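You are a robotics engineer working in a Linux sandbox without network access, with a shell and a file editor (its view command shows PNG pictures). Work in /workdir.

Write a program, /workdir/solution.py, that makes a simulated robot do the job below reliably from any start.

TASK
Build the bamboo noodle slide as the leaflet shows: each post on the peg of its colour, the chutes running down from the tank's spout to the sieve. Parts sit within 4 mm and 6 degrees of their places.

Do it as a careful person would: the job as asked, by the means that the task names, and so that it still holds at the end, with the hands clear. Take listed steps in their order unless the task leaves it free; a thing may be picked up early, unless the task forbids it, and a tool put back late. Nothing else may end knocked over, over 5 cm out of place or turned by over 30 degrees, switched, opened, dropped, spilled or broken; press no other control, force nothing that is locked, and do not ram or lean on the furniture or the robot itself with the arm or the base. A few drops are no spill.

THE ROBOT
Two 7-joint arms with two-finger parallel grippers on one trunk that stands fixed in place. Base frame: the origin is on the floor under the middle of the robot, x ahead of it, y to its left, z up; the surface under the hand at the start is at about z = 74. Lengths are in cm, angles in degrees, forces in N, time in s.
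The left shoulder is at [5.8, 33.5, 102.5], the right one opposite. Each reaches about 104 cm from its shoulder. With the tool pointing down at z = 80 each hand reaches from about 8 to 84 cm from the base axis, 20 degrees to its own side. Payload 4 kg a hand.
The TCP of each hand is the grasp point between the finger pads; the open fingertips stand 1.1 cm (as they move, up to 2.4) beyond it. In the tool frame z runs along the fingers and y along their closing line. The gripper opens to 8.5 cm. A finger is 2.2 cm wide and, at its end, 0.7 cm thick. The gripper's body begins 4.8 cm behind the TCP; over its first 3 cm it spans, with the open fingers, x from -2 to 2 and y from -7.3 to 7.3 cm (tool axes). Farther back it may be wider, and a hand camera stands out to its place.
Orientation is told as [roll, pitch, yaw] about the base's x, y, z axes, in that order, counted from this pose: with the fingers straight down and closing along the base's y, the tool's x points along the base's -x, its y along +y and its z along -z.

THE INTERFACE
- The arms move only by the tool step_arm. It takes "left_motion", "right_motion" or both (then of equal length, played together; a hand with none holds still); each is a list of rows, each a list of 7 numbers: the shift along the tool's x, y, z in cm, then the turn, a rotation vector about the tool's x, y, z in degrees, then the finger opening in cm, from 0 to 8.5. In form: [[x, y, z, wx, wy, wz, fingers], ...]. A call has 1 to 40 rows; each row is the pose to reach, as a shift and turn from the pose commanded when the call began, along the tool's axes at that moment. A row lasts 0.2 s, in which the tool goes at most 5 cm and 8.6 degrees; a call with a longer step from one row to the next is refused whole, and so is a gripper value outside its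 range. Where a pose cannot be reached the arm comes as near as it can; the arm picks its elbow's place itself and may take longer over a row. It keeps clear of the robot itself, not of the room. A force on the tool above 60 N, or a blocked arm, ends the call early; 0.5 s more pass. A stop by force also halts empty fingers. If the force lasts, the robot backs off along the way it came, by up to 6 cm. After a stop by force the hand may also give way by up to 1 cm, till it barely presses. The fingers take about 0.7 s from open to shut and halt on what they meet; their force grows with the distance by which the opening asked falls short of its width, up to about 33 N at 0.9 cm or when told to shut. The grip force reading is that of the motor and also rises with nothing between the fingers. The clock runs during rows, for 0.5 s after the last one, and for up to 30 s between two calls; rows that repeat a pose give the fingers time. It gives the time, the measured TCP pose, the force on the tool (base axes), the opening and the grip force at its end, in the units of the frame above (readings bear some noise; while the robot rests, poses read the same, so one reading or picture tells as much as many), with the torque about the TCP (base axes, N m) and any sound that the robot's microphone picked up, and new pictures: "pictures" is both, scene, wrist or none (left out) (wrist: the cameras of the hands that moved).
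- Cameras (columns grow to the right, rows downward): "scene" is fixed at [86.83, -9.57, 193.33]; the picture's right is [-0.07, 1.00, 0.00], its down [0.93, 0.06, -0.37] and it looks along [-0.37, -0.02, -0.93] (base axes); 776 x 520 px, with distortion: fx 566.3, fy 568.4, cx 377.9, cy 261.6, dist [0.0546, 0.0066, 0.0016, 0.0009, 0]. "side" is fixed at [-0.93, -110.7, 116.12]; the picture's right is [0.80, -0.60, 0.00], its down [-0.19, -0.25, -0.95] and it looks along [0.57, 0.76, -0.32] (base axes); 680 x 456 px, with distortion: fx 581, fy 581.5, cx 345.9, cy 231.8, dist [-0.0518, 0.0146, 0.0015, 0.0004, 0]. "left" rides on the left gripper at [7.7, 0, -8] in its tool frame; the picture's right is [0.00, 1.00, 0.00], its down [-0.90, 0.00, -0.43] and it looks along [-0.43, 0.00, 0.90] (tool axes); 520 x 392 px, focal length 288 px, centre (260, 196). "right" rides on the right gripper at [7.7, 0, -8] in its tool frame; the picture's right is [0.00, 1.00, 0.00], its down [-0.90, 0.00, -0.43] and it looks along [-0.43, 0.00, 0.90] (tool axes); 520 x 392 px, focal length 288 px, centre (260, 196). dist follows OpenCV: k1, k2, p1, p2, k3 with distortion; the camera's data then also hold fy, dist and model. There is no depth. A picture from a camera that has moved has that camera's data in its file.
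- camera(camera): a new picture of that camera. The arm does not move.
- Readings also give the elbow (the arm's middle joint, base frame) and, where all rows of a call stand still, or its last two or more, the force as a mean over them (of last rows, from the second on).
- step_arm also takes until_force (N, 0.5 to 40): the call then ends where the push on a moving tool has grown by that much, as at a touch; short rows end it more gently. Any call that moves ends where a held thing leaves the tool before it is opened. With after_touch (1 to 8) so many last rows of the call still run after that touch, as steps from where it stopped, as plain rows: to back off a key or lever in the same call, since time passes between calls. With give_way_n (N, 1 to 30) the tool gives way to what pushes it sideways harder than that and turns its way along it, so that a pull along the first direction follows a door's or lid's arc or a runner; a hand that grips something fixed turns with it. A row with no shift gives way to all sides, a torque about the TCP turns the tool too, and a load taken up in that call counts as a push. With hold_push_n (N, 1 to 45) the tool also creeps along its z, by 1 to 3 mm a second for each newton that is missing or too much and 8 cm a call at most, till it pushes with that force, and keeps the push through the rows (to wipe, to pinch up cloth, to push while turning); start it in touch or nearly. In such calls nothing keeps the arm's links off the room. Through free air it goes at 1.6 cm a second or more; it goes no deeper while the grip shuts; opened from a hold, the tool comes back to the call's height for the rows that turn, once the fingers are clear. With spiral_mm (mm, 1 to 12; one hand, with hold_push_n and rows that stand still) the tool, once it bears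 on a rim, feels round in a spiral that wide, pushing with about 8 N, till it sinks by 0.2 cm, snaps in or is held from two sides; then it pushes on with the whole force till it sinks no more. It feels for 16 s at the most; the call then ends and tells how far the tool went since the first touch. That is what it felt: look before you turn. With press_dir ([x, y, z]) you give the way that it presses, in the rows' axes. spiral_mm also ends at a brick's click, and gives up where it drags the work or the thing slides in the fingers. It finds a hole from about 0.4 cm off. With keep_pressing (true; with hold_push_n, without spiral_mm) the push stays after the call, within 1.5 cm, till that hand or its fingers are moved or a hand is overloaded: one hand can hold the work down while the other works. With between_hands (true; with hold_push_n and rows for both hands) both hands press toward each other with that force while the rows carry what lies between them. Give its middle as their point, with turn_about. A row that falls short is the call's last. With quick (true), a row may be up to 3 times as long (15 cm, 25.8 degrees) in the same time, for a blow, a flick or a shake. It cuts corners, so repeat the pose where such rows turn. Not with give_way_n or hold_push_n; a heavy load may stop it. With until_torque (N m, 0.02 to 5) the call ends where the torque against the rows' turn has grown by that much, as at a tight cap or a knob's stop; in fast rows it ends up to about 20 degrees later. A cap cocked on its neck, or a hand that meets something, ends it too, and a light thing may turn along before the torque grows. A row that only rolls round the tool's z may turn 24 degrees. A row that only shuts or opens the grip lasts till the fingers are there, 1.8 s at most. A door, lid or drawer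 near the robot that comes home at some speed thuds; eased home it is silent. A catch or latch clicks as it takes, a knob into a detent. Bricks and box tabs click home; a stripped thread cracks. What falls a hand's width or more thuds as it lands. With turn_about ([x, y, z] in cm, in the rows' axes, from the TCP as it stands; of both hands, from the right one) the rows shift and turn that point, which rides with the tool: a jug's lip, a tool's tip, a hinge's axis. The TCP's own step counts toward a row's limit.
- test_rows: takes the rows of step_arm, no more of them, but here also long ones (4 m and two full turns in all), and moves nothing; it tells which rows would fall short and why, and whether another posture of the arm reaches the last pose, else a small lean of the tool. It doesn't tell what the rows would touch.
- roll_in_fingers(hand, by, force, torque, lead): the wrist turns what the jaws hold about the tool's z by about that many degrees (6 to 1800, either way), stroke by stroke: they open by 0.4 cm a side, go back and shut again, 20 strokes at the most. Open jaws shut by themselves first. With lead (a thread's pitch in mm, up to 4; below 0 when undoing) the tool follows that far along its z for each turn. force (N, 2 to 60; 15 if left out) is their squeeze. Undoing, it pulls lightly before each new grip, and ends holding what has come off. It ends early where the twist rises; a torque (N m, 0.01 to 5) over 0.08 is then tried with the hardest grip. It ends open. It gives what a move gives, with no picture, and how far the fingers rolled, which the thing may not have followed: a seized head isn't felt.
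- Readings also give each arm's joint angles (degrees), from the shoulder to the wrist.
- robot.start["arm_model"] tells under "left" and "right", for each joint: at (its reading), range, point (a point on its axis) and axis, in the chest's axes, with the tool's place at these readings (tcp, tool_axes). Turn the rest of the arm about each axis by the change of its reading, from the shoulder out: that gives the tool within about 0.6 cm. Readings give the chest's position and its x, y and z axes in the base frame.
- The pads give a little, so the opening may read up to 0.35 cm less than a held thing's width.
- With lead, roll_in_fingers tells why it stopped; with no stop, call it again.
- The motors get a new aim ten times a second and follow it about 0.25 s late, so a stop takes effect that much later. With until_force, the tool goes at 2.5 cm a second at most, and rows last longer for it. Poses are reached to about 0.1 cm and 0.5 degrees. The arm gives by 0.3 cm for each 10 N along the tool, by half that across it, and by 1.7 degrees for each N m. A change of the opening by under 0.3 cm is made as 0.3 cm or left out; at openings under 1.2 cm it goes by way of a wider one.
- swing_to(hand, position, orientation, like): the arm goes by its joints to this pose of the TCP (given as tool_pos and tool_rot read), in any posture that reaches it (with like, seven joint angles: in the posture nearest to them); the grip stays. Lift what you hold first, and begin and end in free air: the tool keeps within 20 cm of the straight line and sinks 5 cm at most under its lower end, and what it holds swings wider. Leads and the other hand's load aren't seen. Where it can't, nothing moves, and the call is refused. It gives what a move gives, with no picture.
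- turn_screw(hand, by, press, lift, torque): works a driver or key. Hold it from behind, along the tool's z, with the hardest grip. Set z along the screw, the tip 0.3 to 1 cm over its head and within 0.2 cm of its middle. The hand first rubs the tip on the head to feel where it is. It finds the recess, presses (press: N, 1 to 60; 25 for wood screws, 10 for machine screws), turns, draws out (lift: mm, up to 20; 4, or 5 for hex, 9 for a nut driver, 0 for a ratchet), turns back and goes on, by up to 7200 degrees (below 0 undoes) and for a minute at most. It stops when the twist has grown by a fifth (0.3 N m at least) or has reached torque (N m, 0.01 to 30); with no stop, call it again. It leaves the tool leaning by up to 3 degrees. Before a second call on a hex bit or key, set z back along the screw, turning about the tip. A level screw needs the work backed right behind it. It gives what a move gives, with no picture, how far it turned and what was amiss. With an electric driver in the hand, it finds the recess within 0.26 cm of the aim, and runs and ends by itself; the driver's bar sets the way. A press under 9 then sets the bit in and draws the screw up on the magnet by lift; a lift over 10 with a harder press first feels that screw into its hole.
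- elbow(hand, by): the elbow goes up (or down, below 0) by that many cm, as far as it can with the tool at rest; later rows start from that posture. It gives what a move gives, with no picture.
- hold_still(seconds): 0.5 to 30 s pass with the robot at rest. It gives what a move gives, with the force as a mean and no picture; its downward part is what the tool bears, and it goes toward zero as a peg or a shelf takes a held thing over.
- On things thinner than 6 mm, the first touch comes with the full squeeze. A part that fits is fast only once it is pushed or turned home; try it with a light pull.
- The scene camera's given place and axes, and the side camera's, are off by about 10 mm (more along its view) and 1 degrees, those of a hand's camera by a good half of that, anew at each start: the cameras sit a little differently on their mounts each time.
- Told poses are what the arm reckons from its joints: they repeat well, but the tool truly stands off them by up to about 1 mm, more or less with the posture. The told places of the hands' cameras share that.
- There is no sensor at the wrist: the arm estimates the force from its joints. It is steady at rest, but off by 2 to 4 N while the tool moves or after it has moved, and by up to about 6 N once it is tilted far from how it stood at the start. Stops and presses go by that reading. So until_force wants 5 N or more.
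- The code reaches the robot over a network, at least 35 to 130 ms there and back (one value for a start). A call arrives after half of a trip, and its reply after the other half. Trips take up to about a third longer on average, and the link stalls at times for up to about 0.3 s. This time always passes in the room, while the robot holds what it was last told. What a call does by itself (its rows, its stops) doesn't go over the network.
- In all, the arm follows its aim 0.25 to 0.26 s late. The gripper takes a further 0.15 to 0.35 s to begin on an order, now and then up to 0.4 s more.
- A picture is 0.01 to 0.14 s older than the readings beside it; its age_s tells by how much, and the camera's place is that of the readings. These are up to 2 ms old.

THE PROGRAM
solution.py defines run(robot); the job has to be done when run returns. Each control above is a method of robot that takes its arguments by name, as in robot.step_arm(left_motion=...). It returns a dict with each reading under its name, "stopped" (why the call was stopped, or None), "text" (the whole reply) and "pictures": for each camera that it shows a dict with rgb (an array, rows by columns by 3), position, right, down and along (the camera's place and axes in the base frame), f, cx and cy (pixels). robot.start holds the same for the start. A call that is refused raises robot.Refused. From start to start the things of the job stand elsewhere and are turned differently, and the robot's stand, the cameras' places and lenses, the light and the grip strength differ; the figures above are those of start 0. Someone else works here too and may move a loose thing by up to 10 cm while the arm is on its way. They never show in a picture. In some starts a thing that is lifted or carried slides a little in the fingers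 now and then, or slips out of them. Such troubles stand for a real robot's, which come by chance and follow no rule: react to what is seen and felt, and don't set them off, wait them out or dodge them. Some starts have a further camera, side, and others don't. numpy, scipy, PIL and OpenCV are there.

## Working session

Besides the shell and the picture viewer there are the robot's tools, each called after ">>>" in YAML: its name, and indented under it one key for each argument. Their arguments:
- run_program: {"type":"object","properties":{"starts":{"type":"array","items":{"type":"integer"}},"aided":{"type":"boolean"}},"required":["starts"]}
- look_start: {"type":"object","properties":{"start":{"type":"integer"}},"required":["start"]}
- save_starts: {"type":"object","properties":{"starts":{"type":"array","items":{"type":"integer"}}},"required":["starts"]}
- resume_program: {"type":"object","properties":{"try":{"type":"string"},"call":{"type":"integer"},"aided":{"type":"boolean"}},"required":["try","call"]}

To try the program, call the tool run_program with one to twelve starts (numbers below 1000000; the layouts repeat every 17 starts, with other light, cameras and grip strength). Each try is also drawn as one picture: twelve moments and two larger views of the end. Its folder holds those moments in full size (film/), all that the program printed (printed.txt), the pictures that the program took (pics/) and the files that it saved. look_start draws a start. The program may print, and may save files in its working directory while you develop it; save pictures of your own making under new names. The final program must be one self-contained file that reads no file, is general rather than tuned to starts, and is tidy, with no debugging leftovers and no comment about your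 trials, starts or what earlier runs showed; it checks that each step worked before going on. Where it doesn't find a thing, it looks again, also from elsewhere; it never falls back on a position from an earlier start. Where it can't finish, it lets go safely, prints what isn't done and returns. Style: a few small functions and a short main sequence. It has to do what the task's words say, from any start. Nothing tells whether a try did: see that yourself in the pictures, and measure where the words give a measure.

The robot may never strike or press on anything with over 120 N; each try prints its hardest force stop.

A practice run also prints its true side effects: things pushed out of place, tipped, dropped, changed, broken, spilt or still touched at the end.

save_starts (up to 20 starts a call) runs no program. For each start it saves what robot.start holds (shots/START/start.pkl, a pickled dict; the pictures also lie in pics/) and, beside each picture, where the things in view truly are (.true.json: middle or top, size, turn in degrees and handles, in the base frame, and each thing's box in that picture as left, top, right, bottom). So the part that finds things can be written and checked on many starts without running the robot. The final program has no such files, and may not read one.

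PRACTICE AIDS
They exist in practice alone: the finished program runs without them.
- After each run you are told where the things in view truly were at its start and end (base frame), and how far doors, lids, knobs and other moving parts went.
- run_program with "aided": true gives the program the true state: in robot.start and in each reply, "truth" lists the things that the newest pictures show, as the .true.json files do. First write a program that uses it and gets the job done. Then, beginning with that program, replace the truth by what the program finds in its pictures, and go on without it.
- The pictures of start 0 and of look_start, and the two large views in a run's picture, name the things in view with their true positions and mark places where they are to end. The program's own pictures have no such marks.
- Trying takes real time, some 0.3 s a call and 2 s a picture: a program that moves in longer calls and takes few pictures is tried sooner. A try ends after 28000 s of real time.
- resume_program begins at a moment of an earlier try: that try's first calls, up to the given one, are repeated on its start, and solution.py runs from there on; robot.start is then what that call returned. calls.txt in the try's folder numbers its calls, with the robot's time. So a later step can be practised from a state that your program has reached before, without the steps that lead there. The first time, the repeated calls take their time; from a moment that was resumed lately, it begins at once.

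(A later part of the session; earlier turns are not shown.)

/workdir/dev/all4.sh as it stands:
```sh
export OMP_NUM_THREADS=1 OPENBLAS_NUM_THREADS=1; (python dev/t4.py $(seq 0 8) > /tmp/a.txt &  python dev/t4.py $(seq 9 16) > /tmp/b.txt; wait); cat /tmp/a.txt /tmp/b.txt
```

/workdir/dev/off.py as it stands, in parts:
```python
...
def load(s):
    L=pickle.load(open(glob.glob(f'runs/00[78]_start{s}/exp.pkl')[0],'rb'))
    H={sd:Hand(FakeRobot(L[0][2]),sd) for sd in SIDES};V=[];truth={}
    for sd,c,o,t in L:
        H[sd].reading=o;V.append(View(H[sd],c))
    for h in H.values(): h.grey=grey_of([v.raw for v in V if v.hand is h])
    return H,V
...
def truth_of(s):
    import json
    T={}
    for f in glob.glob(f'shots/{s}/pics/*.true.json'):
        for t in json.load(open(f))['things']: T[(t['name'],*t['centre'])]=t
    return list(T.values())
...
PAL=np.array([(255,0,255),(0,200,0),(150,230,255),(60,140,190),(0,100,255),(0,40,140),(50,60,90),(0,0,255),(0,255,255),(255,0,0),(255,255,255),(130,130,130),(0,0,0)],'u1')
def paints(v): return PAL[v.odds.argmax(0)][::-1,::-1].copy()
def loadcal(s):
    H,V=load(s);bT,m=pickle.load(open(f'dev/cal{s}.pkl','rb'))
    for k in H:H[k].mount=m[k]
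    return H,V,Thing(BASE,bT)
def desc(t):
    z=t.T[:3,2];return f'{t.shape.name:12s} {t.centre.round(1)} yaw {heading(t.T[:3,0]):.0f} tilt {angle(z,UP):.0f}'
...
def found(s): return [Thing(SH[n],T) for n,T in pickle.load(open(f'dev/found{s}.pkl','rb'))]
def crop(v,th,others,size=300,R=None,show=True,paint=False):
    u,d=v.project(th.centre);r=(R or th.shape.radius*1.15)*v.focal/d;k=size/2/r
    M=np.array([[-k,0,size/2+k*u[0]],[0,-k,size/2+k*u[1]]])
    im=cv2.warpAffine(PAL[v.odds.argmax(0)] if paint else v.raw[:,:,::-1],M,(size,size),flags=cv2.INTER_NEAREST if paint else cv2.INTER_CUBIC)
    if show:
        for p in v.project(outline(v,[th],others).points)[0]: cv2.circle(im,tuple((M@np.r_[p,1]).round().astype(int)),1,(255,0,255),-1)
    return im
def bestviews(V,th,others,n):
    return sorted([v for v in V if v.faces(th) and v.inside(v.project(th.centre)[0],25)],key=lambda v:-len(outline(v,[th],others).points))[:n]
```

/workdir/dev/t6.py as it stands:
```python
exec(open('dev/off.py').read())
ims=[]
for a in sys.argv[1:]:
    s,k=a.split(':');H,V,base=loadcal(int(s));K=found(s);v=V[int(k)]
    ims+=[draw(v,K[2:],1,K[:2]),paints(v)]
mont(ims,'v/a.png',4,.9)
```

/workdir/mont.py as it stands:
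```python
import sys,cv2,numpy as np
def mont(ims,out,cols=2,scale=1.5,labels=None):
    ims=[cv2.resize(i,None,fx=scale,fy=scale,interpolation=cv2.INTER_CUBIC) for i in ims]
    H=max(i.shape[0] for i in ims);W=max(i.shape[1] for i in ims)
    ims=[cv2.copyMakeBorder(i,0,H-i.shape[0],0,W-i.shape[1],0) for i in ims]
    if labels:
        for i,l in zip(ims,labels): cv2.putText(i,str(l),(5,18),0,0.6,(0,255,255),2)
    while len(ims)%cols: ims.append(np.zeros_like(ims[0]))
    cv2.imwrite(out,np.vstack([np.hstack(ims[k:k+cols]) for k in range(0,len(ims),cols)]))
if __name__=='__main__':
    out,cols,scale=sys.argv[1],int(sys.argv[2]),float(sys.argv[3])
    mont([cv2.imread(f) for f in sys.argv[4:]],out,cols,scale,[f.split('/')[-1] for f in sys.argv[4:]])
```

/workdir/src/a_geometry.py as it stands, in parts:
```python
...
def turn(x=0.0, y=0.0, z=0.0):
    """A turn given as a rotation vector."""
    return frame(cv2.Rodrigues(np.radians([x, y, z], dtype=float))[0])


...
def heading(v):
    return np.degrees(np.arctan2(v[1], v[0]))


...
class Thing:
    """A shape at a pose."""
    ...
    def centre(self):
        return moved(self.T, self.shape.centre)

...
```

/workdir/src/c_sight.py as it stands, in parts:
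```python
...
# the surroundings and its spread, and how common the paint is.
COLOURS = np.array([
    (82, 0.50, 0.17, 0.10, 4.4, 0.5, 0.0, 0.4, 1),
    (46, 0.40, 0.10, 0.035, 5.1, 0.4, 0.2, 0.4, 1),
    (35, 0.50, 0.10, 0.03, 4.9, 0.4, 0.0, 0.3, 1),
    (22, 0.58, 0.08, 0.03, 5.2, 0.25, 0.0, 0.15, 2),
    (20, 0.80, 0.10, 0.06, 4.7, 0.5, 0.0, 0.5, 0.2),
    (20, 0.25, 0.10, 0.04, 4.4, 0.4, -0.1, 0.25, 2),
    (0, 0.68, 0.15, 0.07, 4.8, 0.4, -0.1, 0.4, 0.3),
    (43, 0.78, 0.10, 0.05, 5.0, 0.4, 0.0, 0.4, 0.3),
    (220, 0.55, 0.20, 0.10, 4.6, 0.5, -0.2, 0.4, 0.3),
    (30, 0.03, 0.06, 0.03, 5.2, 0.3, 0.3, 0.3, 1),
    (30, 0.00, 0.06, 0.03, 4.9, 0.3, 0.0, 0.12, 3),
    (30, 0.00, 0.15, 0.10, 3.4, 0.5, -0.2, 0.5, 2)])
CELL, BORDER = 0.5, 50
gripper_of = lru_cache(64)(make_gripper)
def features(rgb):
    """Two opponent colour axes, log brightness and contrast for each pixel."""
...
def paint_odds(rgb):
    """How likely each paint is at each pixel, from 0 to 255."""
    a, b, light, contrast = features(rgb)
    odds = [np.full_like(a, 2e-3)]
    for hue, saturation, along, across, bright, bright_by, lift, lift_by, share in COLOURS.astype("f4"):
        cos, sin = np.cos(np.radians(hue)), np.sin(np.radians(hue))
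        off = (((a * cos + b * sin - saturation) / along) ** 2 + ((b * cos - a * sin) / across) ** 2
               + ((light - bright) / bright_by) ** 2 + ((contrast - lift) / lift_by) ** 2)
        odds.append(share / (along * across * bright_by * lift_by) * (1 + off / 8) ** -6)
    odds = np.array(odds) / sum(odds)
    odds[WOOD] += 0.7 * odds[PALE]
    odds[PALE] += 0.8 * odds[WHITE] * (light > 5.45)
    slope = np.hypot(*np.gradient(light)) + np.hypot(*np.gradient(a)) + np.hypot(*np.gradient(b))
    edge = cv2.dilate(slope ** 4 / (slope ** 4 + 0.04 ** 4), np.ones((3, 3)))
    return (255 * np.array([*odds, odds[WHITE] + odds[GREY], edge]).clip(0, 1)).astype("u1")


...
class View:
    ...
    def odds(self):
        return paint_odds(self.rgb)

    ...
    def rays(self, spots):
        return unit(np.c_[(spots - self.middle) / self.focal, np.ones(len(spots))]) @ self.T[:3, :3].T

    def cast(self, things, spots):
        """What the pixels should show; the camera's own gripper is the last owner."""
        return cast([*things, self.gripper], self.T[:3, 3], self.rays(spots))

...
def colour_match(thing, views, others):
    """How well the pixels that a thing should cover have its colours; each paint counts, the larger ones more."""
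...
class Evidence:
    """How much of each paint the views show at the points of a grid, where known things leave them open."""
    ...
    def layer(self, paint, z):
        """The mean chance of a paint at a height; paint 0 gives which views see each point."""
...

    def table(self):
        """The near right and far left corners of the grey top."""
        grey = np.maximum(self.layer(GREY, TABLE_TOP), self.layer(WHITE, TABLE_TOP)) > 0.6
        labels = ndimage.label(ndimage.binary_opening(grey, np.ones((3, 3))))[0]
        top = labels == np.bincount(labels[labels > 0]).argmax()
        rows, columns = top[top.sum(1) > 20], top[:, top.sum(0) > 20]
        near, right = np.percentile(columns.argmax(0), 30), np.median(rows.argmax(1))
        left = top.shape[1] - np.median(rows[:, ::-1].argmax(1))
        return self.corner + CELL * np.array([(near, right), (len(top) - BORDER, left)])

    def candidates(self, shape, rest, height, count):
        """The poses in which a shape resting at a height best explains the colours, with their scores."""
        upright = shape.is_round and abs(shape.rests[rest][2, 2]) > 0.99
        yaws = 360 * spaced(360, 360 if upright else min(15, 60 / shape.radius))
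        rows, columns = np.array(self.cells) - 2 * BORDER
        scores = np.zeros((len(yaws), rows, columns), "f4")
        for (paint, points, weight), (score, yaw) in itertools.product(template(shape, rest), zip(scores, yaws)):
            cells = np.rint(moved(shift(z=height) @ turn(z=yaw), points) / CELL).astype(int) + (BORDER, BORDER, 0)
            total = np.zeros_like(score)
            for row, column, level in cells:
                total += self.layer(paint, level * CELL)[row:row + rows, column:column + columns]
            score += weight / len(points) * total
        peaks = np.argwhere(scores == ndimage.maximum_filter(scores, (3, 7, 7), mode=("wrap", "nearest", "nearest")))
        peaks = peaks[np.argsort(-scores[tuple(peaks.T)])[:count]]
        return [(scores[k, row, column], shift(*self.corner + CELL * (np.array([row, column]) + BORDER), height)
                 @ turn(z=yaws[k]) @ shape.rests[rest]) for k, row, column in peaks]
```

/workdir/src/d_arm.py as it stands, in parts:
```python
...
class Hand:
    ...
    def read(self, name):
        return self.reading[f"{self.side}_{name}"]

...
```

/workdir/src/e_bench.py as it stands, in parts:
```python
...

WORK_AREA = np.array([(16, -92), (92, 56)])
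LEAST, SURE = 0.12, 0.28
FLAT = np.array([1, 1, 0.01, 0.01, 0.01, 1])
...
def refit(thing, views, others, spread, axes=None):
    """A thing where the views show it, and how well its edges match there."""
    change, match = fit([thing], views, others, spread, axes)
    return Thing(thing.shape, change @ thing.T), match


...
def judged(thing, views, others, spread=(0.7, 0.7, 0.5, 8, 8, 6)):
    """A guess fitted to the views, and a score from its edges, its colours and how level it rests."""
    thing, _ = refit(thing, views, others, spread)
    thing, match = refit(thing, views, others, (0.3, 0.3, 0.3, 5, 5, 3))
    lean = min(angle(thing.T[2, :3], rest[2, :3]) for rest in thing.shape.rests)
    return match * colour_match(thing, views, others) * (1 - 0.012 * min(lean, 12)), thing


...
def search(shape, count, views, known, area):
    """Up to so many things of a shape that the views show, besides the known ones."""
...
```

```bash
cd /workdir && cat > dev/t7.py <<'E'
exec(open('dev/off.py').read())
for s in range(17):
    H,V,base=loadcal(s);print(s,Evidence(V,[base],*WORK_AREA).table().ravel(),end=' | ')
H,V,base=loadcal(4);K=found(4)
th=[k for k in K if k.shape is TANK][0];O=[k for k in K if k is not th]
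for a in (0,180):
    t=Thing(TANK,th.T@turn(z=a));t2,m=refit(t,V,O,(.3,.3,.3,3,3,3));print(desc(t),desc(t2),m,colour_match(t2,V,O),judged(t,V,O)[0])
E
python dev/t7.py
```

```text
0 [ 25.  -78.5  92.   41.5] | 1 [ 24.5 -83.5  92.   36. ] | 2 [ 19.5 -68.5  92.   51. ] | 3 [ 24.5 -83.5  92.   36.5] | 4 [ 24.5 -68.5  92.   51. ] | 5 [ 24.5 -83.5  92.   36. ] | 6 [ 24.5 -84.   92.   36. ] | 7 [ 19.5 -68.5  92.   51. ] | 8 [ 25.  -83.5  92.   36. ] | 9 [ 24.5 -83.5  92.   36. ] | 10 [ 20. -84.  92.  36.] | 11 [ 25.  -83.5  92.   36. ] | 12 [ 24.5 -83.5  92.   36. ] | 13 [ 29.5 -73.5  92.   46. ] | 14 [ 30. -65.  92.  31.] | 15 [ 30.  -88.5  92.   31. ] | 16 [ 24.5 -83.5  92.   36. ] | tank         [43.5 39.6 78. ] yaw -176 tilt 0 tank         [43.5 39.6 78. ] yaw -176 tilt 0 0.6582128325982967 0.772244235833206 0.5054189804701402
tank         [45.1 39.8 78. ] yaw 4 tilt 0 tank         [45.1 39.8 78. ] yaw 5 tilt 0 0.659487182029926 0.7719367045549743 0.5041066399679157
```

```bash
cd /workdir && python - <<'E'
p='src/c_sight.py';s=open(p).read()
a=s.index("    def table(self)");b=s.index("    def candidates")
s=s[:a]+'''    def table(self):
        """The near right and far left corners of the grey top."""
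        grey = self.layer(CHINA, TABLE_TOP)[BORDER:-BORDER, BORDER:-BORDER] > 0.6
        right, left = np.flatnonzero(grey[28:96].mean(0) > 0.5)[[0, -1]]
        near = np.argmax(grey[:, right:left].mean(1) > 0.5)
        return self.corner + CELL * (BORDER + np.array([(near, right), (len(grey), left)]))

'''+s[b:]
open(p,'w').write(s)
p='src/e_bench.py';s=open(p).read()
s=s.replace("[(16, -92), (92, 56)]","[(17, -94), (92, 58)]")
open(p,'w').write(s)
E
cat > dev/t8.py <<'E'
exec(open('dev/off.py').read())
from collections import defaultdict
D=defaultdict(list)
for s in range(17):
    H,V,base=loadcal(s);K=found(s);area=Evidence(V,[base],*WORK_AREA).table();print(s,area.ravel(),end=' | ')
    if s==14: 
        K=[k for k in K if not(k.shape is CHUTE and k.centre[0]>60)]
        for sh in(CHUTE,SIEVE): K+=[t for _,t in search(sh,1,V,K,area)];print(desc(K[-1]))
    for k in K:
        if k.shape is TANK:
            t=[t for t in truth_of(s) if 'water' in t['name']][0]
            if abs((heading(k.T[:3,0])-t['yaw']+180)%360-180)>90:k.T=k.T@turn(z=180)
    E=Evidence(V,K,*area);tr=[]
    for _,T in E.candidates(TRAYS[0],0,TABLE_TOP,12):
        for a in(0,90):
            th,m=refit(Thing(TRAYS[0],T@turn(z=a)),V,K,FLAT*(1.5,1.5,1,1,1,3));tr.append((m,th))
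    for side in(1,-1):
        m,th=max([x for x in tr if side*(x[1].centre[1]-base.centre[1])>0],key=lambda x:x[0],default=(0,None));print(round(m,2),th and desc(th)[12:],end=' | ')
        if th:K.append(th)
    print()
    pickle.dump([(k.shape.name,k.T) for k in K],open(f'dev/found{s}.pkl','wb'))
    for v in V:
        g=np.stack(np.meshgrid(*[np.arange(n) for n in v.size]),-1).reshape(-1,2).astype(float)
        d,p,o=v.cast(K,g);lab=((o+1)*64+p).reshape(v.size[::-1]).astype('f4')
        fl=v.T[:3,3]+v.rays(g)*((74-v.T[2,3])/np.minimum(v.rays(g)[:,2:],-1e-3))
        ontab=((fl[:,:2]>area[0]+1)&(fl[:,:2]<area[1]-1)).all(1)
        pure=(cv2.erode(lab,np.ones((3,3)))==cv2.dilate(lab,np.ones((3,3)))).ravel()
        F=np.stack(features(v.rgb),-1).reshape(-1,4);F=np.c_[F,v.raw.reshape(-1,3).max(1),np.full(len(F),s)]
        names=[k.shape.name for k in K]+['gripper']
        for l in np.unique(lab).astype(int):
            m=pure&(lab.ravel()==l)
            if l==0:
                for nm,mm in(('table',m&ontab),('beyond',m&~ontab)): D[nm,0].append(F[mm][::200])
            else:
                f=F[m];D[names[l//64-1],l%64].append(f[::max(1,len(f)//60)])
pickle.dump({k:np.vstack(x) for k,x in D.items()},open('dev/pix.pkl','wb'))
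E
time python dev/t8.py
```

```text
0 [ 24.5 -78.5  92.   41. ] | 0.58  [46.  12.6 74.4] yaw -180 tilt 0 | 0 None | 
1 [ 24.5 -83.5  92.   35.5] | 0.58  [46.   7.6 74.4] yaw 0 tilt 0 | 0 None | 
2 [ 19.5 -69.   92.   50.5] | 0.58  [40.9 22.6 74.4] yaw -180 tilt 0 | 0.58  [ 43.6 -41.6  74.4] yaw 173 tilt 0 | 
3 [ 25.  -83.5  92.   36. ] | 0.53  [46.   7.7 74.4] yaw 0 tilt 0 | 0 None | 
4 [ 24.5 -68.5  92.   50.5] | 0.62  [46.  22.6 74.4] yaw -180 tilt 0 | 0 None | 
5 [ 24.5 -83.5  92.   35.5] | 0.58  [45.9  7.6 74.4] yaw 180 tilt 0 | 0 None | 
6 [ 24.5 -84.   92.   35.5] | 0.64  [46.1  7.4 74.4] yaw 180 tilt 0 | 0 None | 
7 [ 19.5 -68.5  92.   50.5] | 0.55  [41.  22.6 74.4] yaw -180 tilt 0 | 0 None | 
8 [ 24.5 -83.5  92.   35.5] | 0.61  [46.   7.6 74.4] yaw 0 tilt 0 | 0 None | 
9 [ 24.5 -83.5  92.   35.5] | 0.53  [45.9  7.2 74.4] yaw -180 tilt 0 | 0 None | 
10 [ 20.  -84.   92.   35.5] | 0.53  [41.   7.6 74.4] yaw 0 tilt 0 | 0 None | 
11 [ 25.  -83.5  92.   35.5] | 0.59  [46.1  7.7 74.4] yaw 0 tilt 0 | 0 None | 
12 [ 24.5 -83.5  92.   35.5] | 0.54  [46.   7.6 74.4] yaw 0 tilt 0 | 0 None | 
13 [ 29.5 -73.5  92.   45.5] | 0.51  [51.  17.7 74.4] yaw -180 tilt 0 | 0 None | 
14 [ 30.  -88.5  92.   30.5] | chute        [ 72.7 -67.3  76.9] yaw -16 tilt 4
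sieve        [ 36.8 -70.2  76.2] yaw 180 tilt 13
0.58  [51.   2.6 74.4] yaw -0 tilt 0 | 0 None | 
15 [ 29.5 -89.   92.   30.5] | 0.62  [51.1  2.5 74.4] yaw 0 tilt 0 | 0.63  [ 51.1 -60.6  74.4] yaw -0 tilt 0 | 
16 [ 24.5 -83.5  92.   35.5] | 0.58  [46.   7.5 74.4] yaw -180 tilt 0 | 0 None | 
real	2m8.708s
user	3m33.027s
sys	0m4.139s
```

```bash
cd /workdir && cat > dev/t9.py <<'E'
exec(open('dev/off.py').read())
D=pickle.load(open('dev/pix.pkl','rb'))
PN='- GREEN PALE WOOD BOARD COPPER BROWN RED YELLOW BLUE WHITE GREY BLACK CHINA EDGE'.split()
for (n,p),F in sorted(D.items()):
    if len(F)<30:continue
    a,b=np.median(F[:,:2],0);h=np.arctan2(b,a);al=F[:,0]*np.cos(h)+F[:,1]*np.sin(h);ac=F[:,1]*np.cos(h)-F[:,0]*np.sin(h)
    sp=lambda x:np.diff(np.percentile(x,[10,90]))[0]/2.56
    print(f'{n:12s} {PN[p%16]:7s}{p//16} n={len(F):6d} hue {np.degrees(h):6.1f} sat {np.hypot(a,b):.2f} al {sp(al):.3f} ac {sp(ac):.3f} L {np.median(F[:,2]):.2f} {sp(F[:,2]):.2f} C {np.median(F[:,3]):.2f} {sp(F[:,3]):.2f} sat% {np.mean(F[:,4]>250):.2f}')
E
python dev/t9.py
```

```text
base         PALE   0 n= 15016 hue   43.1 sat 0.29 al 0.067 ac 0.030 L 5.20 0.29 C 0.07 0.29 sat% 0.08
base         BOARD  0 n= 15306 hue   24.1 sat 0.41 al 0.047 ac 0.010 L 5.19 0.19 C 0.01 0.04 sat% 0.01
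base         BROWN  0 n= 14713 hue   21.0 sat 0.37 al 0.069 ac 0.012 L 4.77 0.17 C -0.40 0.11 sat% 0.00
base         RED    0 n= 12533 hue    4.9 sat 0.53 al 0.051 ac 0.017 L 5.22 0.17 C 0.01 0.03 sat% 0.01
base         YELLOW 0 n= 12217 hue   44.0 sat 0.56 al 0.057 ac 0.015 L 5.36 0.14 C 0.19 0.04 sat% 0.10
base         BLUE   0 n= 13690 hue -129.8 sat 0.39 al 0.066 ac 0.038 L 5.00 0.15 C -0.12 0.07 sat% 0.00
base         WHITE  0 n= 12423 hue   22.2 sat 0.03 al 0.025 ac 0.007 L 5.41 0.13 C 0.25 0.05 sat% 0.23
beyond       -      0 n= 63025 hue   27.7 sat 0.18 al 0.130 ac 0.016 L 4.70 0.65 C 0.01 0.04 sat% 0.01
blue post    GREEN  0 n= 14784 hue   76.4 sat 0.43 al 0.066 ac 0.051 L 4.58 0.32 C 0.02 0.19 sat% 0.00
blue post    PALE   0 n= 11381 hue   47.1 sat 0.26 al 0.029 ac 0.011 L 5.30 0.17 C 0.47 0.19 sat% 0.05
blue post    BLUE   0 n=  4026 hue -139.0 sat 0.41 al 0.147 ac 0.023 L 4.39 0.49 C -0.07 0.39 sat% 0.00
blue post    PALE   1 n=  1379 hue   45.9 sat 0.31 al 0.062 ac 0.010 L 5.12 0.31 C 0.19 0.22 sat% 0.05
chute        GREEN  0 n=  4424 hue   64.1 sat 0.44 al 0.080 ac 0.075 L 4.05 0.50 C -0.35 0.35 sat% 0.00
chute        PALE   0 n= 25222 hue   46.2 sat 0.23 al 0.049 ac 0.015 L 5.31 0.19 C 0.41 0.20 sat% 0.13
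chute        PALE   1 n= 24947 hue   45.6 sat 0.29 al 0.060 ac 0.009 L 5.11 0.24 C 0.03 0.15 sat% 0.01
cup          WHITE  0 n=  7467 hue   40.7 sat 0.01 al 0.031 ac 0.008 L 5.44 0.11 C 0.62 0.19 sat% 0.32
cup          CHINA  0 n= 21252 hue   31.6 sat 0.06 al 0.065 ac 0.019 L 4.69 0.34 C -0.03 0.24 sat% 0.01
gripper      BLACK  0 n= 18174 hue   22.9 sat 0.07 al 0.108 ac 0.022 L 4.08 0.65 C 0.01 0.15 sat% 0.01
leaflet      WHITE  0 n= 13748 hue   28.7 sat 0.05 al 0.117 ac 0.018 L 5.26 0.28 C 0.01 0.19 sat% 0.07
lid          PALE   0 n=  8621 hue   46.0 sat 0.26 al 0.029 ac 0.008 L 5.34 0.15 C 0.24 0.19 sat% 0.06
lid          BROWN  0 n= 10116 hue   23.3 sat 0.34 al 0.081 ac 0.032 L 4.61 0.28 C -0.59 0.29 sat% 0.00
post tray    BROWN  0 n= 14215 hue   23.2 sat 0.21 al 0.033 ac 0.009 L 4.67 0.23 C -0.01 0.10 sat% 0.00
red post     GREEN  0 n= 14348 hue   76.6 sat 0.45 al 0.038 ac 0.046 L 4.63 0.34 C -0.04 0.32 sat% 0.00
red post     PALE   0 n= 18455 hue   47.1 sat 0.26 al 0.026 ac 0.011 L 5.27 0.17 C 0.47 0.20 sat% 0.05
red post     RED    0 n=  9004 hue    7.6 sat 0.60 al 0.061 ac 0.051 L 4.66 0.35 C 0.06 0.32 sat% 0.00
red post     PALE   1 n=  2674 hue   45.7 sat 0.29 al 0.049 ac 0.011 L 5.16 0.25 C 0.21 0.28 sat% 0.03
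sieve        PALE   0 n=  4469 hue   47.5 sat 0.23 al 0.057 ac 0.020 L 5.43 0.18 C 0.36 0.16 sat% 0.27
sieve        WOOD   0 n=  4274 hue   40.5 sat 0.39 al 0.061 ac 0.013 L 4.89 0.33 C -0.06 0.17 sat% 0.01
spout        PALE   0 n=  8229 hue   46.0 sat 0.26 al 0.031 ac 0.007 L 5.27 0.18 C 0.43 0.23 sat% 0.04
spout        BLACK  0 n=    35 hue   46.1 sat 0.30 al 0.026 ac 0.006 L 4.60 0.22 C 0.01 0.25 sat% 0.00
table        -      0 n= 80930 hue  138.9 sat 0.00 al 0.023 ac 0.052 L 4.96 0.26 C 0.00 0.04 sat% 0.00
tank         GREEN  0 n=  5695 hue   79.9 sat 0.43 al 0.049 ac 0.033 L 4.61 0.30 C -0.01 0.13 sat% 0.00
tank         PALE   0 n=  6503 hue   47.5 sat 0.25 al 0.037 ac 0.011 L 5.24 0.32 C 0.41 0.26 sat% 0.05
tank         COPPER 0 n=  5937 hue   23.8 sat 0.56 al 0.081 ac 0.027 L 4.73 0.34 C 0.09 0.33 sat% 0.05
tank         BLACK  0 n=   156 hue   12.8 sat 0.61 al 0.058 ac 0.073 L 3.66 0.49 C -0.76 0.39 sat% 0.00
tank         PALE   1 n=  5363 hue   45.3 sat 0.39 al 0.078 ac 0.017 L 4.16 0.45 C -0.25 0.31 sat% 0.00
tub          WOOD   0 n=  7753 hue   34.5 sat 0.33 al 0.065 ac 0.014 L 5.08 0.31 C 0.04 0.23 sat% 0.07
tub          WOOD   1 n=  9091 hue   31.8 sat 0.42 al 0.069 ac 0.022 L 4.70 0.32 C -0.04 0.15 sat% 0.02
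white post   GREEN  0 n= 13295 hue   76.8 sat 0.41 al 0.071 ac 0.041 L 4.58 0.29 C -0.01 0.16 sat% 0.00
white post   PALE   0 n=  9960 hue   46.9 sat 0.26 al 0.026 ac 0.011 L 5.29 0.19 C 0.35 0.20 sat% 0.03
white post   WHITE  0 n=  2726 hue   42.2 sat 0.06 al 0.057 ac 0.013 L 4.68 0.32 C 0.24 0.24 sat% 0.00
white post   PALE   1 n=  2497 hue   45.3 sat 0.31 al 0.041 ac 0.011 L 5.11 0.28 C 0.10 0.20 sat% 0.02
yellow post  GREEN  0 n= 16821 hue   76.2 sat 0.43 al 0.067 ac 0.054 L 4.55 0.30 C -0.09 0.25 sat% 0.00
yellow post  PALE   0 n= 13935 hue   47.1 sat 0.26 al 0.030 ac 0.011 L 5.29 0.17 C 0.45 0.22 sat% 0.06
yellow post  YELLOW 0 n=  6687 hue   45.2 sat 0.62 al 0.069 ac 0.024 L 4.65 0.33 C 0.07 0.32 sat% 0.00
yellow post  PALE   1 n=  1639 hue   44.7 sat 0.32 al 0.056 ac 0.015 L 5.01 0.23 C 0.06 0.29 sat% 0.02
```

```bash
cd /workdir && python - <<'E'
p='src/c_sight.py';s=open(p).read()
a=s.index("COLOURS = np.array([");b=s.index("CELL, BORDER")
s=s[:a]+'''COLOURS = np.array([
    (76, 0.43, 0.10, 0.060, 4.50, 0.45, -0.05, 0.35, 1.0),
    (46, 0.28, 0.07, 0.022, 5.10, 0.45, 0.25, 0.35, 1.0),
    (34, 0.38, 0.08, 0.022, 4.85, 0.40, 0.00, 0.25, 1.0),
    (24, 0.41, 0.06, 0.018, 5.20, 0.22, 0.00, 0.12, 3.0),
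    (23, 0.60, 0.08, 0.035, 4.70, 0.40, 0.10, 0.35, 0.3),
    (22, 0.26, 0.08, 0.020, 4.65, 0.30, -0.20, 0.30, 3.0),
    (5, 0.56, 0.08, 0.040, 4.90, 0.45, 0.00, 0.30, 0.3),
    (45, 0.60, 0.08, 0.028, 4.90, 0.45, 0.10, 0.30, 0.3),
    (226, 0.40, 0.12, 0.050, 4.70, 0.50, -0.10, 0.35, 0.3),
    (30, 0.03, 0.05, 0.025, 5.25, 0.35, 0.35, 0.25, 1.0),
    (30, 0.01, 0.05, 0.030, 4.95, 0.30, 0.00, 0.12, 3.0),
    (30, 0.05, 0.12, 0.060, 3.70, 0.55, -0.20, 0.45, 2.0)])
'''+s[b:]
s=s.replace("odds[WOOD] += 0.7 * odds[PALE]","odds[WOOD] += 0.4 * odds[PALE]")
open(p,'w').write(s)
E
cp dev/found0.pkl /tmp/; sh dev/all4.sh; python dev/t6.py 8:2 8:10 11:2 14:5 13:11 6:10
```

```text
0 48 chu 68,67,67 tub 56(25) sie 75 tan 51 cup 67,55(13) whi 47,44(19) blu 47,40 yel 44,38 red 38,36 lid 71 spo 71
1 47 chu 75,72,71 tub 56(24) sie 67 tan 59 cup 61,57(22) whi 45,45(15) blu 41,38 yel 46,38 red 39,38 lid 66 spo 51
2 45 chu 65,65,55 tub 50(14) sie 59 tan 52 cup 67,65(20) whi 48,44(18) blu 47,35(14) yel 47,46 red 39,38 lid 70 spo 61 
     0.52 tank         [44.8 42.1 78. ] yaw 58 tilt 0 d=1.65 [44.1, 40.6, 78.0] -121.0 0
3 45 chu 69,65,63 tub 46(19) sie 49 tan 53 cup 62,57(20) whi 45,43(16) blu 41,40 yel 45,41 red 36,33 lid 64 spo 63 
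     0.45 white post   [57.8 16.7 83.2] yaw -180 tilt 0 d=0.38 [57.8, 16.6, 82.8] -90.0 0 
     0.43 white post   [51.  16.7 83.2] yaw -180 tilt 0 d=0.39 [51.0, 16.6, 82.8] -90.0 0 
     0.40 blue post    [57.7 10.5 81.4] yaw -180 tilt 0 d=0.36 [57.8, 10.4, 81.1] -90.0 0
4 41 chu 71,74,68 tub 56(22) sie 61 tan 53 cup 75,66(15) whi 47,49(13) blu 53,41(14) yel 52,51 red 40,37(13) lid 57 spo 68
5 44 chu 69,65,64 tub 54(24) sie 68 tan 51 cup 72,62(18) whi 50,46(20) blu 45,43 yel 46,43 red 41,41 lid 56 spo 69
6 45 chu 72,69,63 tub 58(21) sie 57 tan 48 cup 62,50(19) whi 42,41(16) blu 37,35(13) yel 46,43 red 37,34 lid 70 spo 57
7 46 chu 65,63,61 tub 51(21) sie 70 tan 50 cup 68,68(24) whi 43,41(17) blu 44,31 yel 42,39 red 35,30 lid 65 spo 58
8 48 chu 75,71,67 tub 28(13) sie 39 tan 52 cup 64,63(27) whi 47,43(17) blu 39,35 yel 48,44 red 39,35 lid 52 spo 73
9 46 chu 70,63,63 tub 59(23) sie 72 tan 55 cup 78,62(20) whi 48,47 blu 36,32(13) yel 45,40 red 37,35 lid 73 spo 57
10 45 chu 70,72,69 tub 50(12) sie 65 tan 56 cup 58,54(16) whi 52,51(20) blu 41,41 yel 49,49 red 37,36 lid 56 spo 51
11 43 chu 64,62,60 tub 47 sie 37 tan 46 cup 72,62(28) whi 47,43 blu 42,34 yel 51,38 red 40,36 lid 51 spo 59(34)
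12 41 chu 68,65,62(14) tub 57(28) sie 68 tan 51 cup 69,62(24) whi 43,38(13) blu 33,30(12) yel 41,36 red 33,31 lid 61 spo 44
13 39 chu 70,67,57 tub 46(18) sie 61 tan 52 cup 64,57(24) whi 45,38(19) blu 47,37 yel 46,37 red 35,24(14) lid 53 spo 53
14 40 chu 70,68,61 tub 59(19) sie 61 tan 46 cup 61,58(18) whi 40,45 blu 39,33(18) yel 43,39 red 39,31 lid 65 spo 49
15 43 chu 74,70,70 tub 55(24) sie 62 tan 57 cup 75,60(23) whi 50,52(15) blu 47,41(13) yel 48,45 red 38,36 lid 72 spo 63
16 43 chu 65,63,58 tub 53(23) sie 60 tan 45 cup 67,59(27) whi 47,40(12) blu 33,33 yel 43,41 red 34,33 lid 69 spo 57 
     0.45 tank         [30.  23.  78.4] yaw -170 tilt 7 d=1.71 [31.7, 23.3, 78.4] 10.0 7Traceback (most recent call last):
  File "/workdir/dev/t6.py", line 5, in <module>
    ims+=[draw(v,K[2:],1,K[:2]),paints(v)]
                                ~~~~~~^^^
  File "<string>", line 29, in paints
IndexError: index 13 is out of bounds for axis 0 with size 13
```

View /workdir/v/a.png

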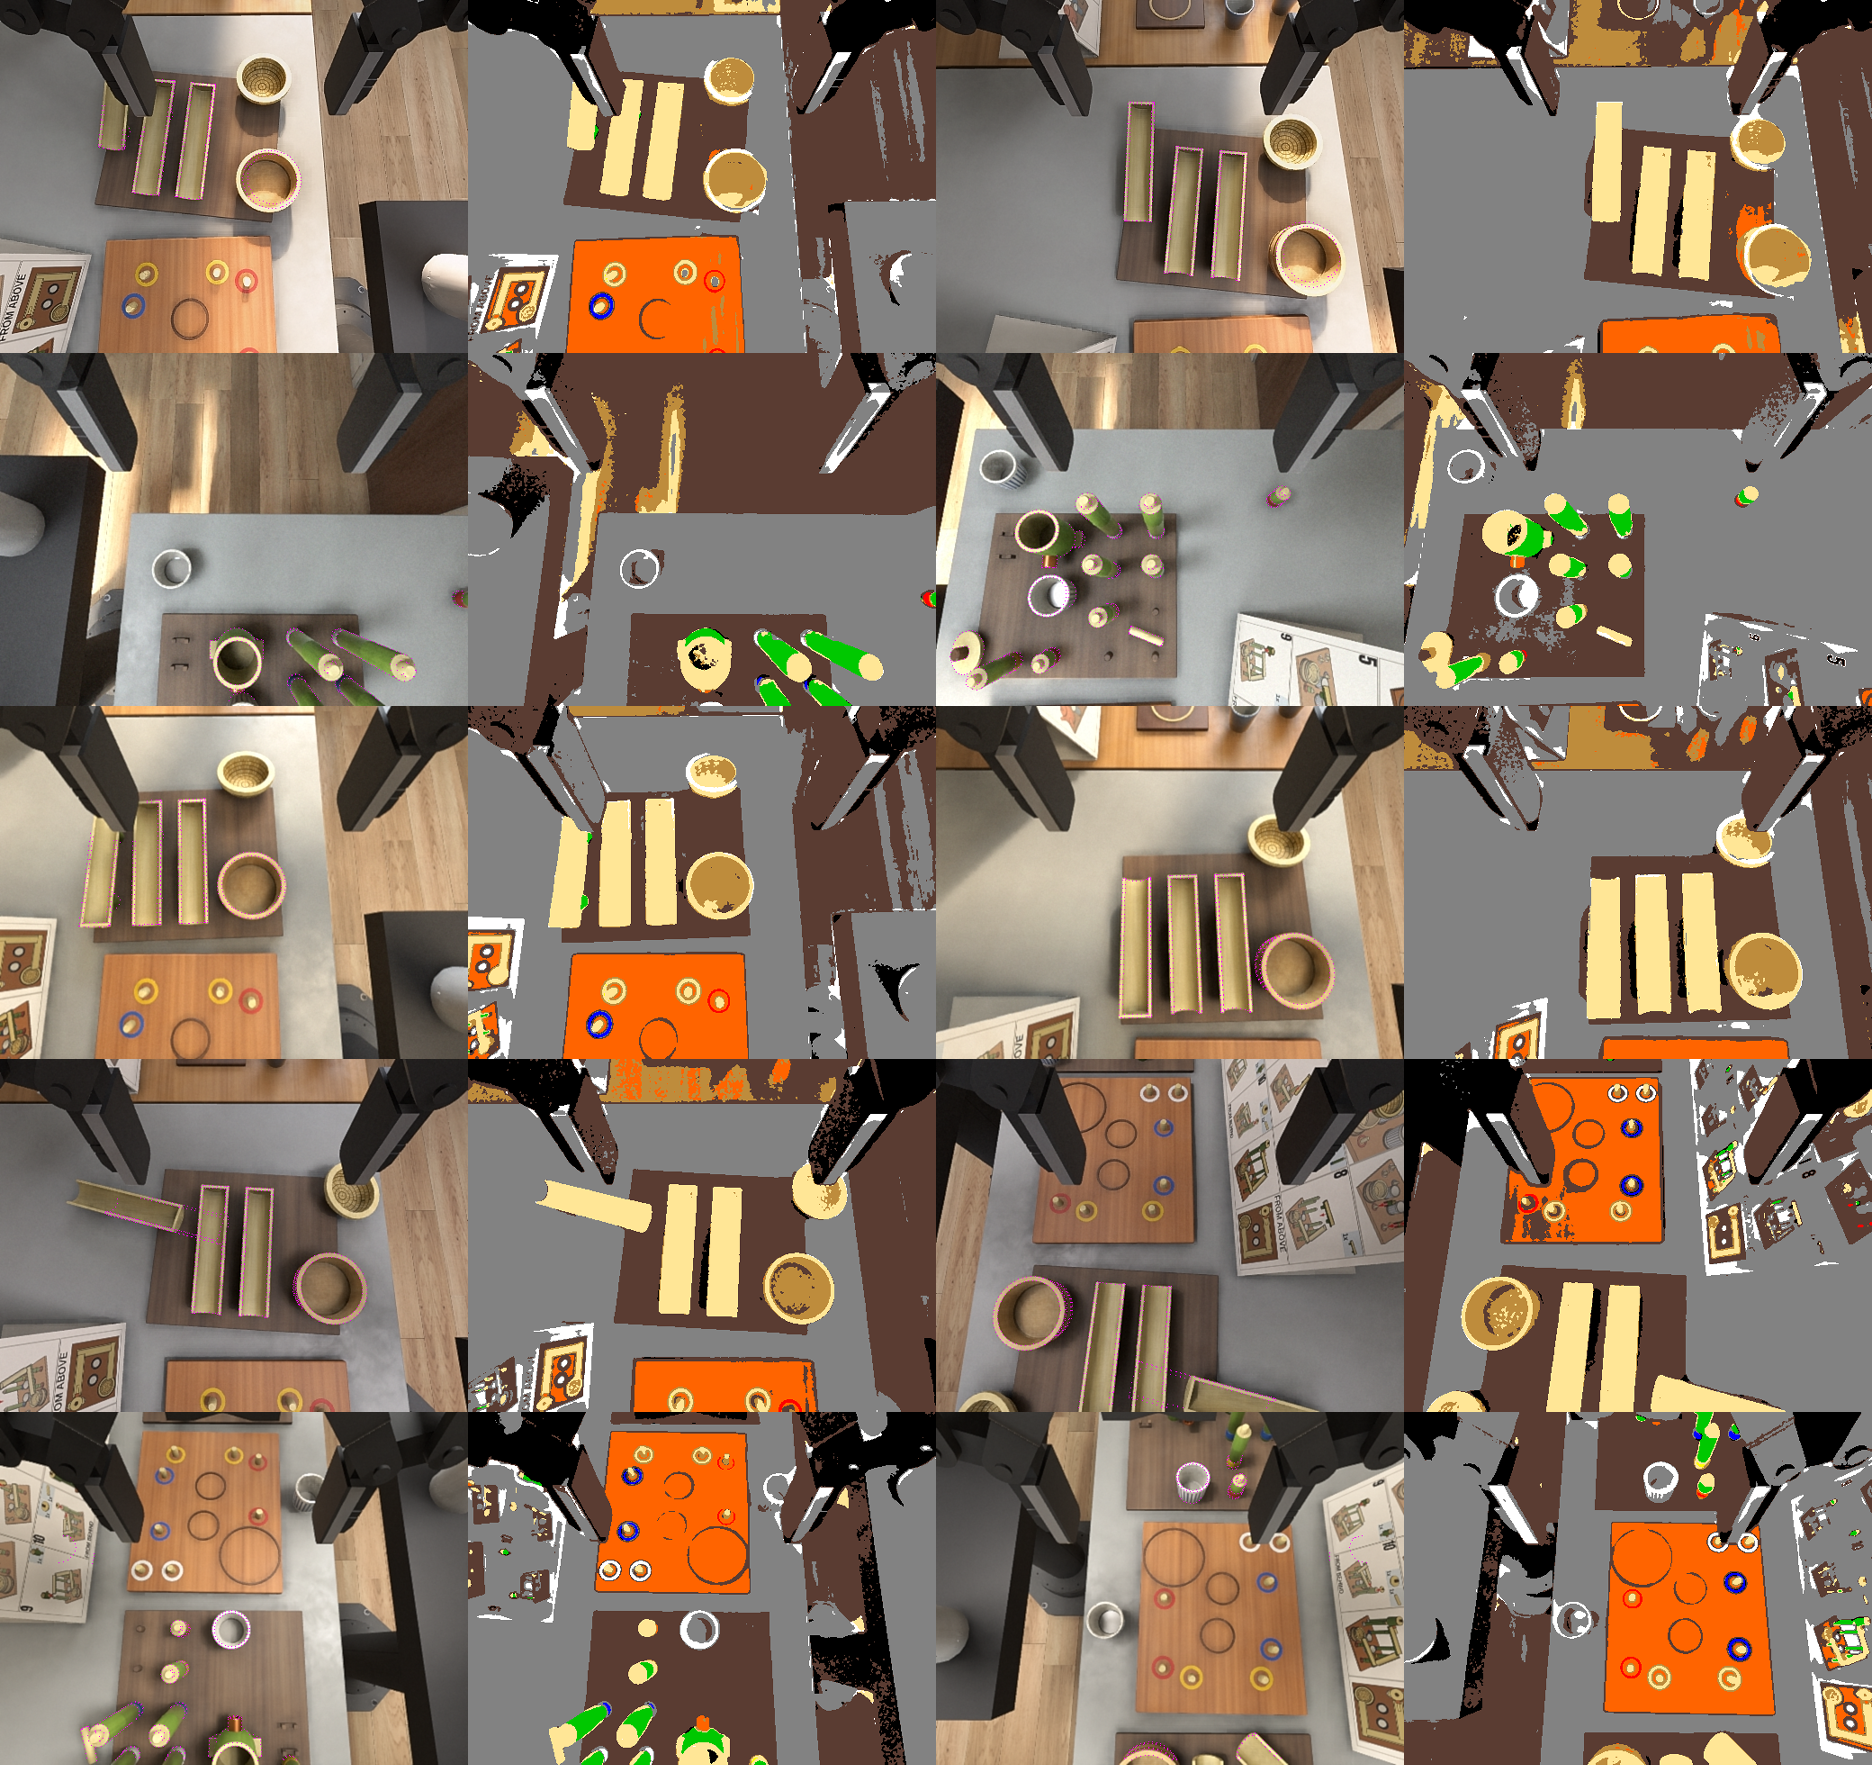

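```bash
cd /workdir && sed -i 's/v.odds.argmax(0)/v.odds[:13].argmax(0)/g' dev/off.py && cat > dev/t7.py <<'E'
exec(open('dev/off.py').read())
ims=[]
for s in(2,16):
    H,V,base=loadcal(s);K=found(s)
    th=[k for k in K if k.shape is TANK][0];O=[k for k in K if k is not th]
    for a in (0,180):
        t=Thing(TANK,th.T@turn(z=a));t2,m=refit(t,V,O,(.3,.3,.3,3,3,3));print(desc(t),desc(t2),m,colour_match(t2,V,O),judged(t,V,O)[0])
    for v in bestviews(V,th,O,3): ims+=[crop(v,th,O),crop(v,th,O,show=False,paint=True)]
mont(ims,'v/a.png',6,1)
E
python dev/t7.py
```

```text
tank         [44.8 42.1 78. ] yaw 58 tilt 0 tank         [44.8 42.1 78. ] yaw 59 tilt 0 0.6534832059554819 0.8056596612455065 0.5248571165717866
tank         [44.  40.7 78. ] yaw -122 tilt 0 tank         [44.  40.7 78. ] yaw -121 tilt 0 0.672298479365038 0.8129914362205477 0.5443686149436211
tank         [30.  23.  78.4] yaw -170 tilt 7 tank         [30.  23.  78.4] yaw -170 tilt 7 0.61449951812403 0.7906288680566762 0.44727426961094086
tank         [31.6 23.3 78.4] yaw 10 tilt 7 tank         [31.6 23.3 78.4] yaw 10 tilt 7 0.5858889942862031 0.8198547129820803 0.44231566195873956
```

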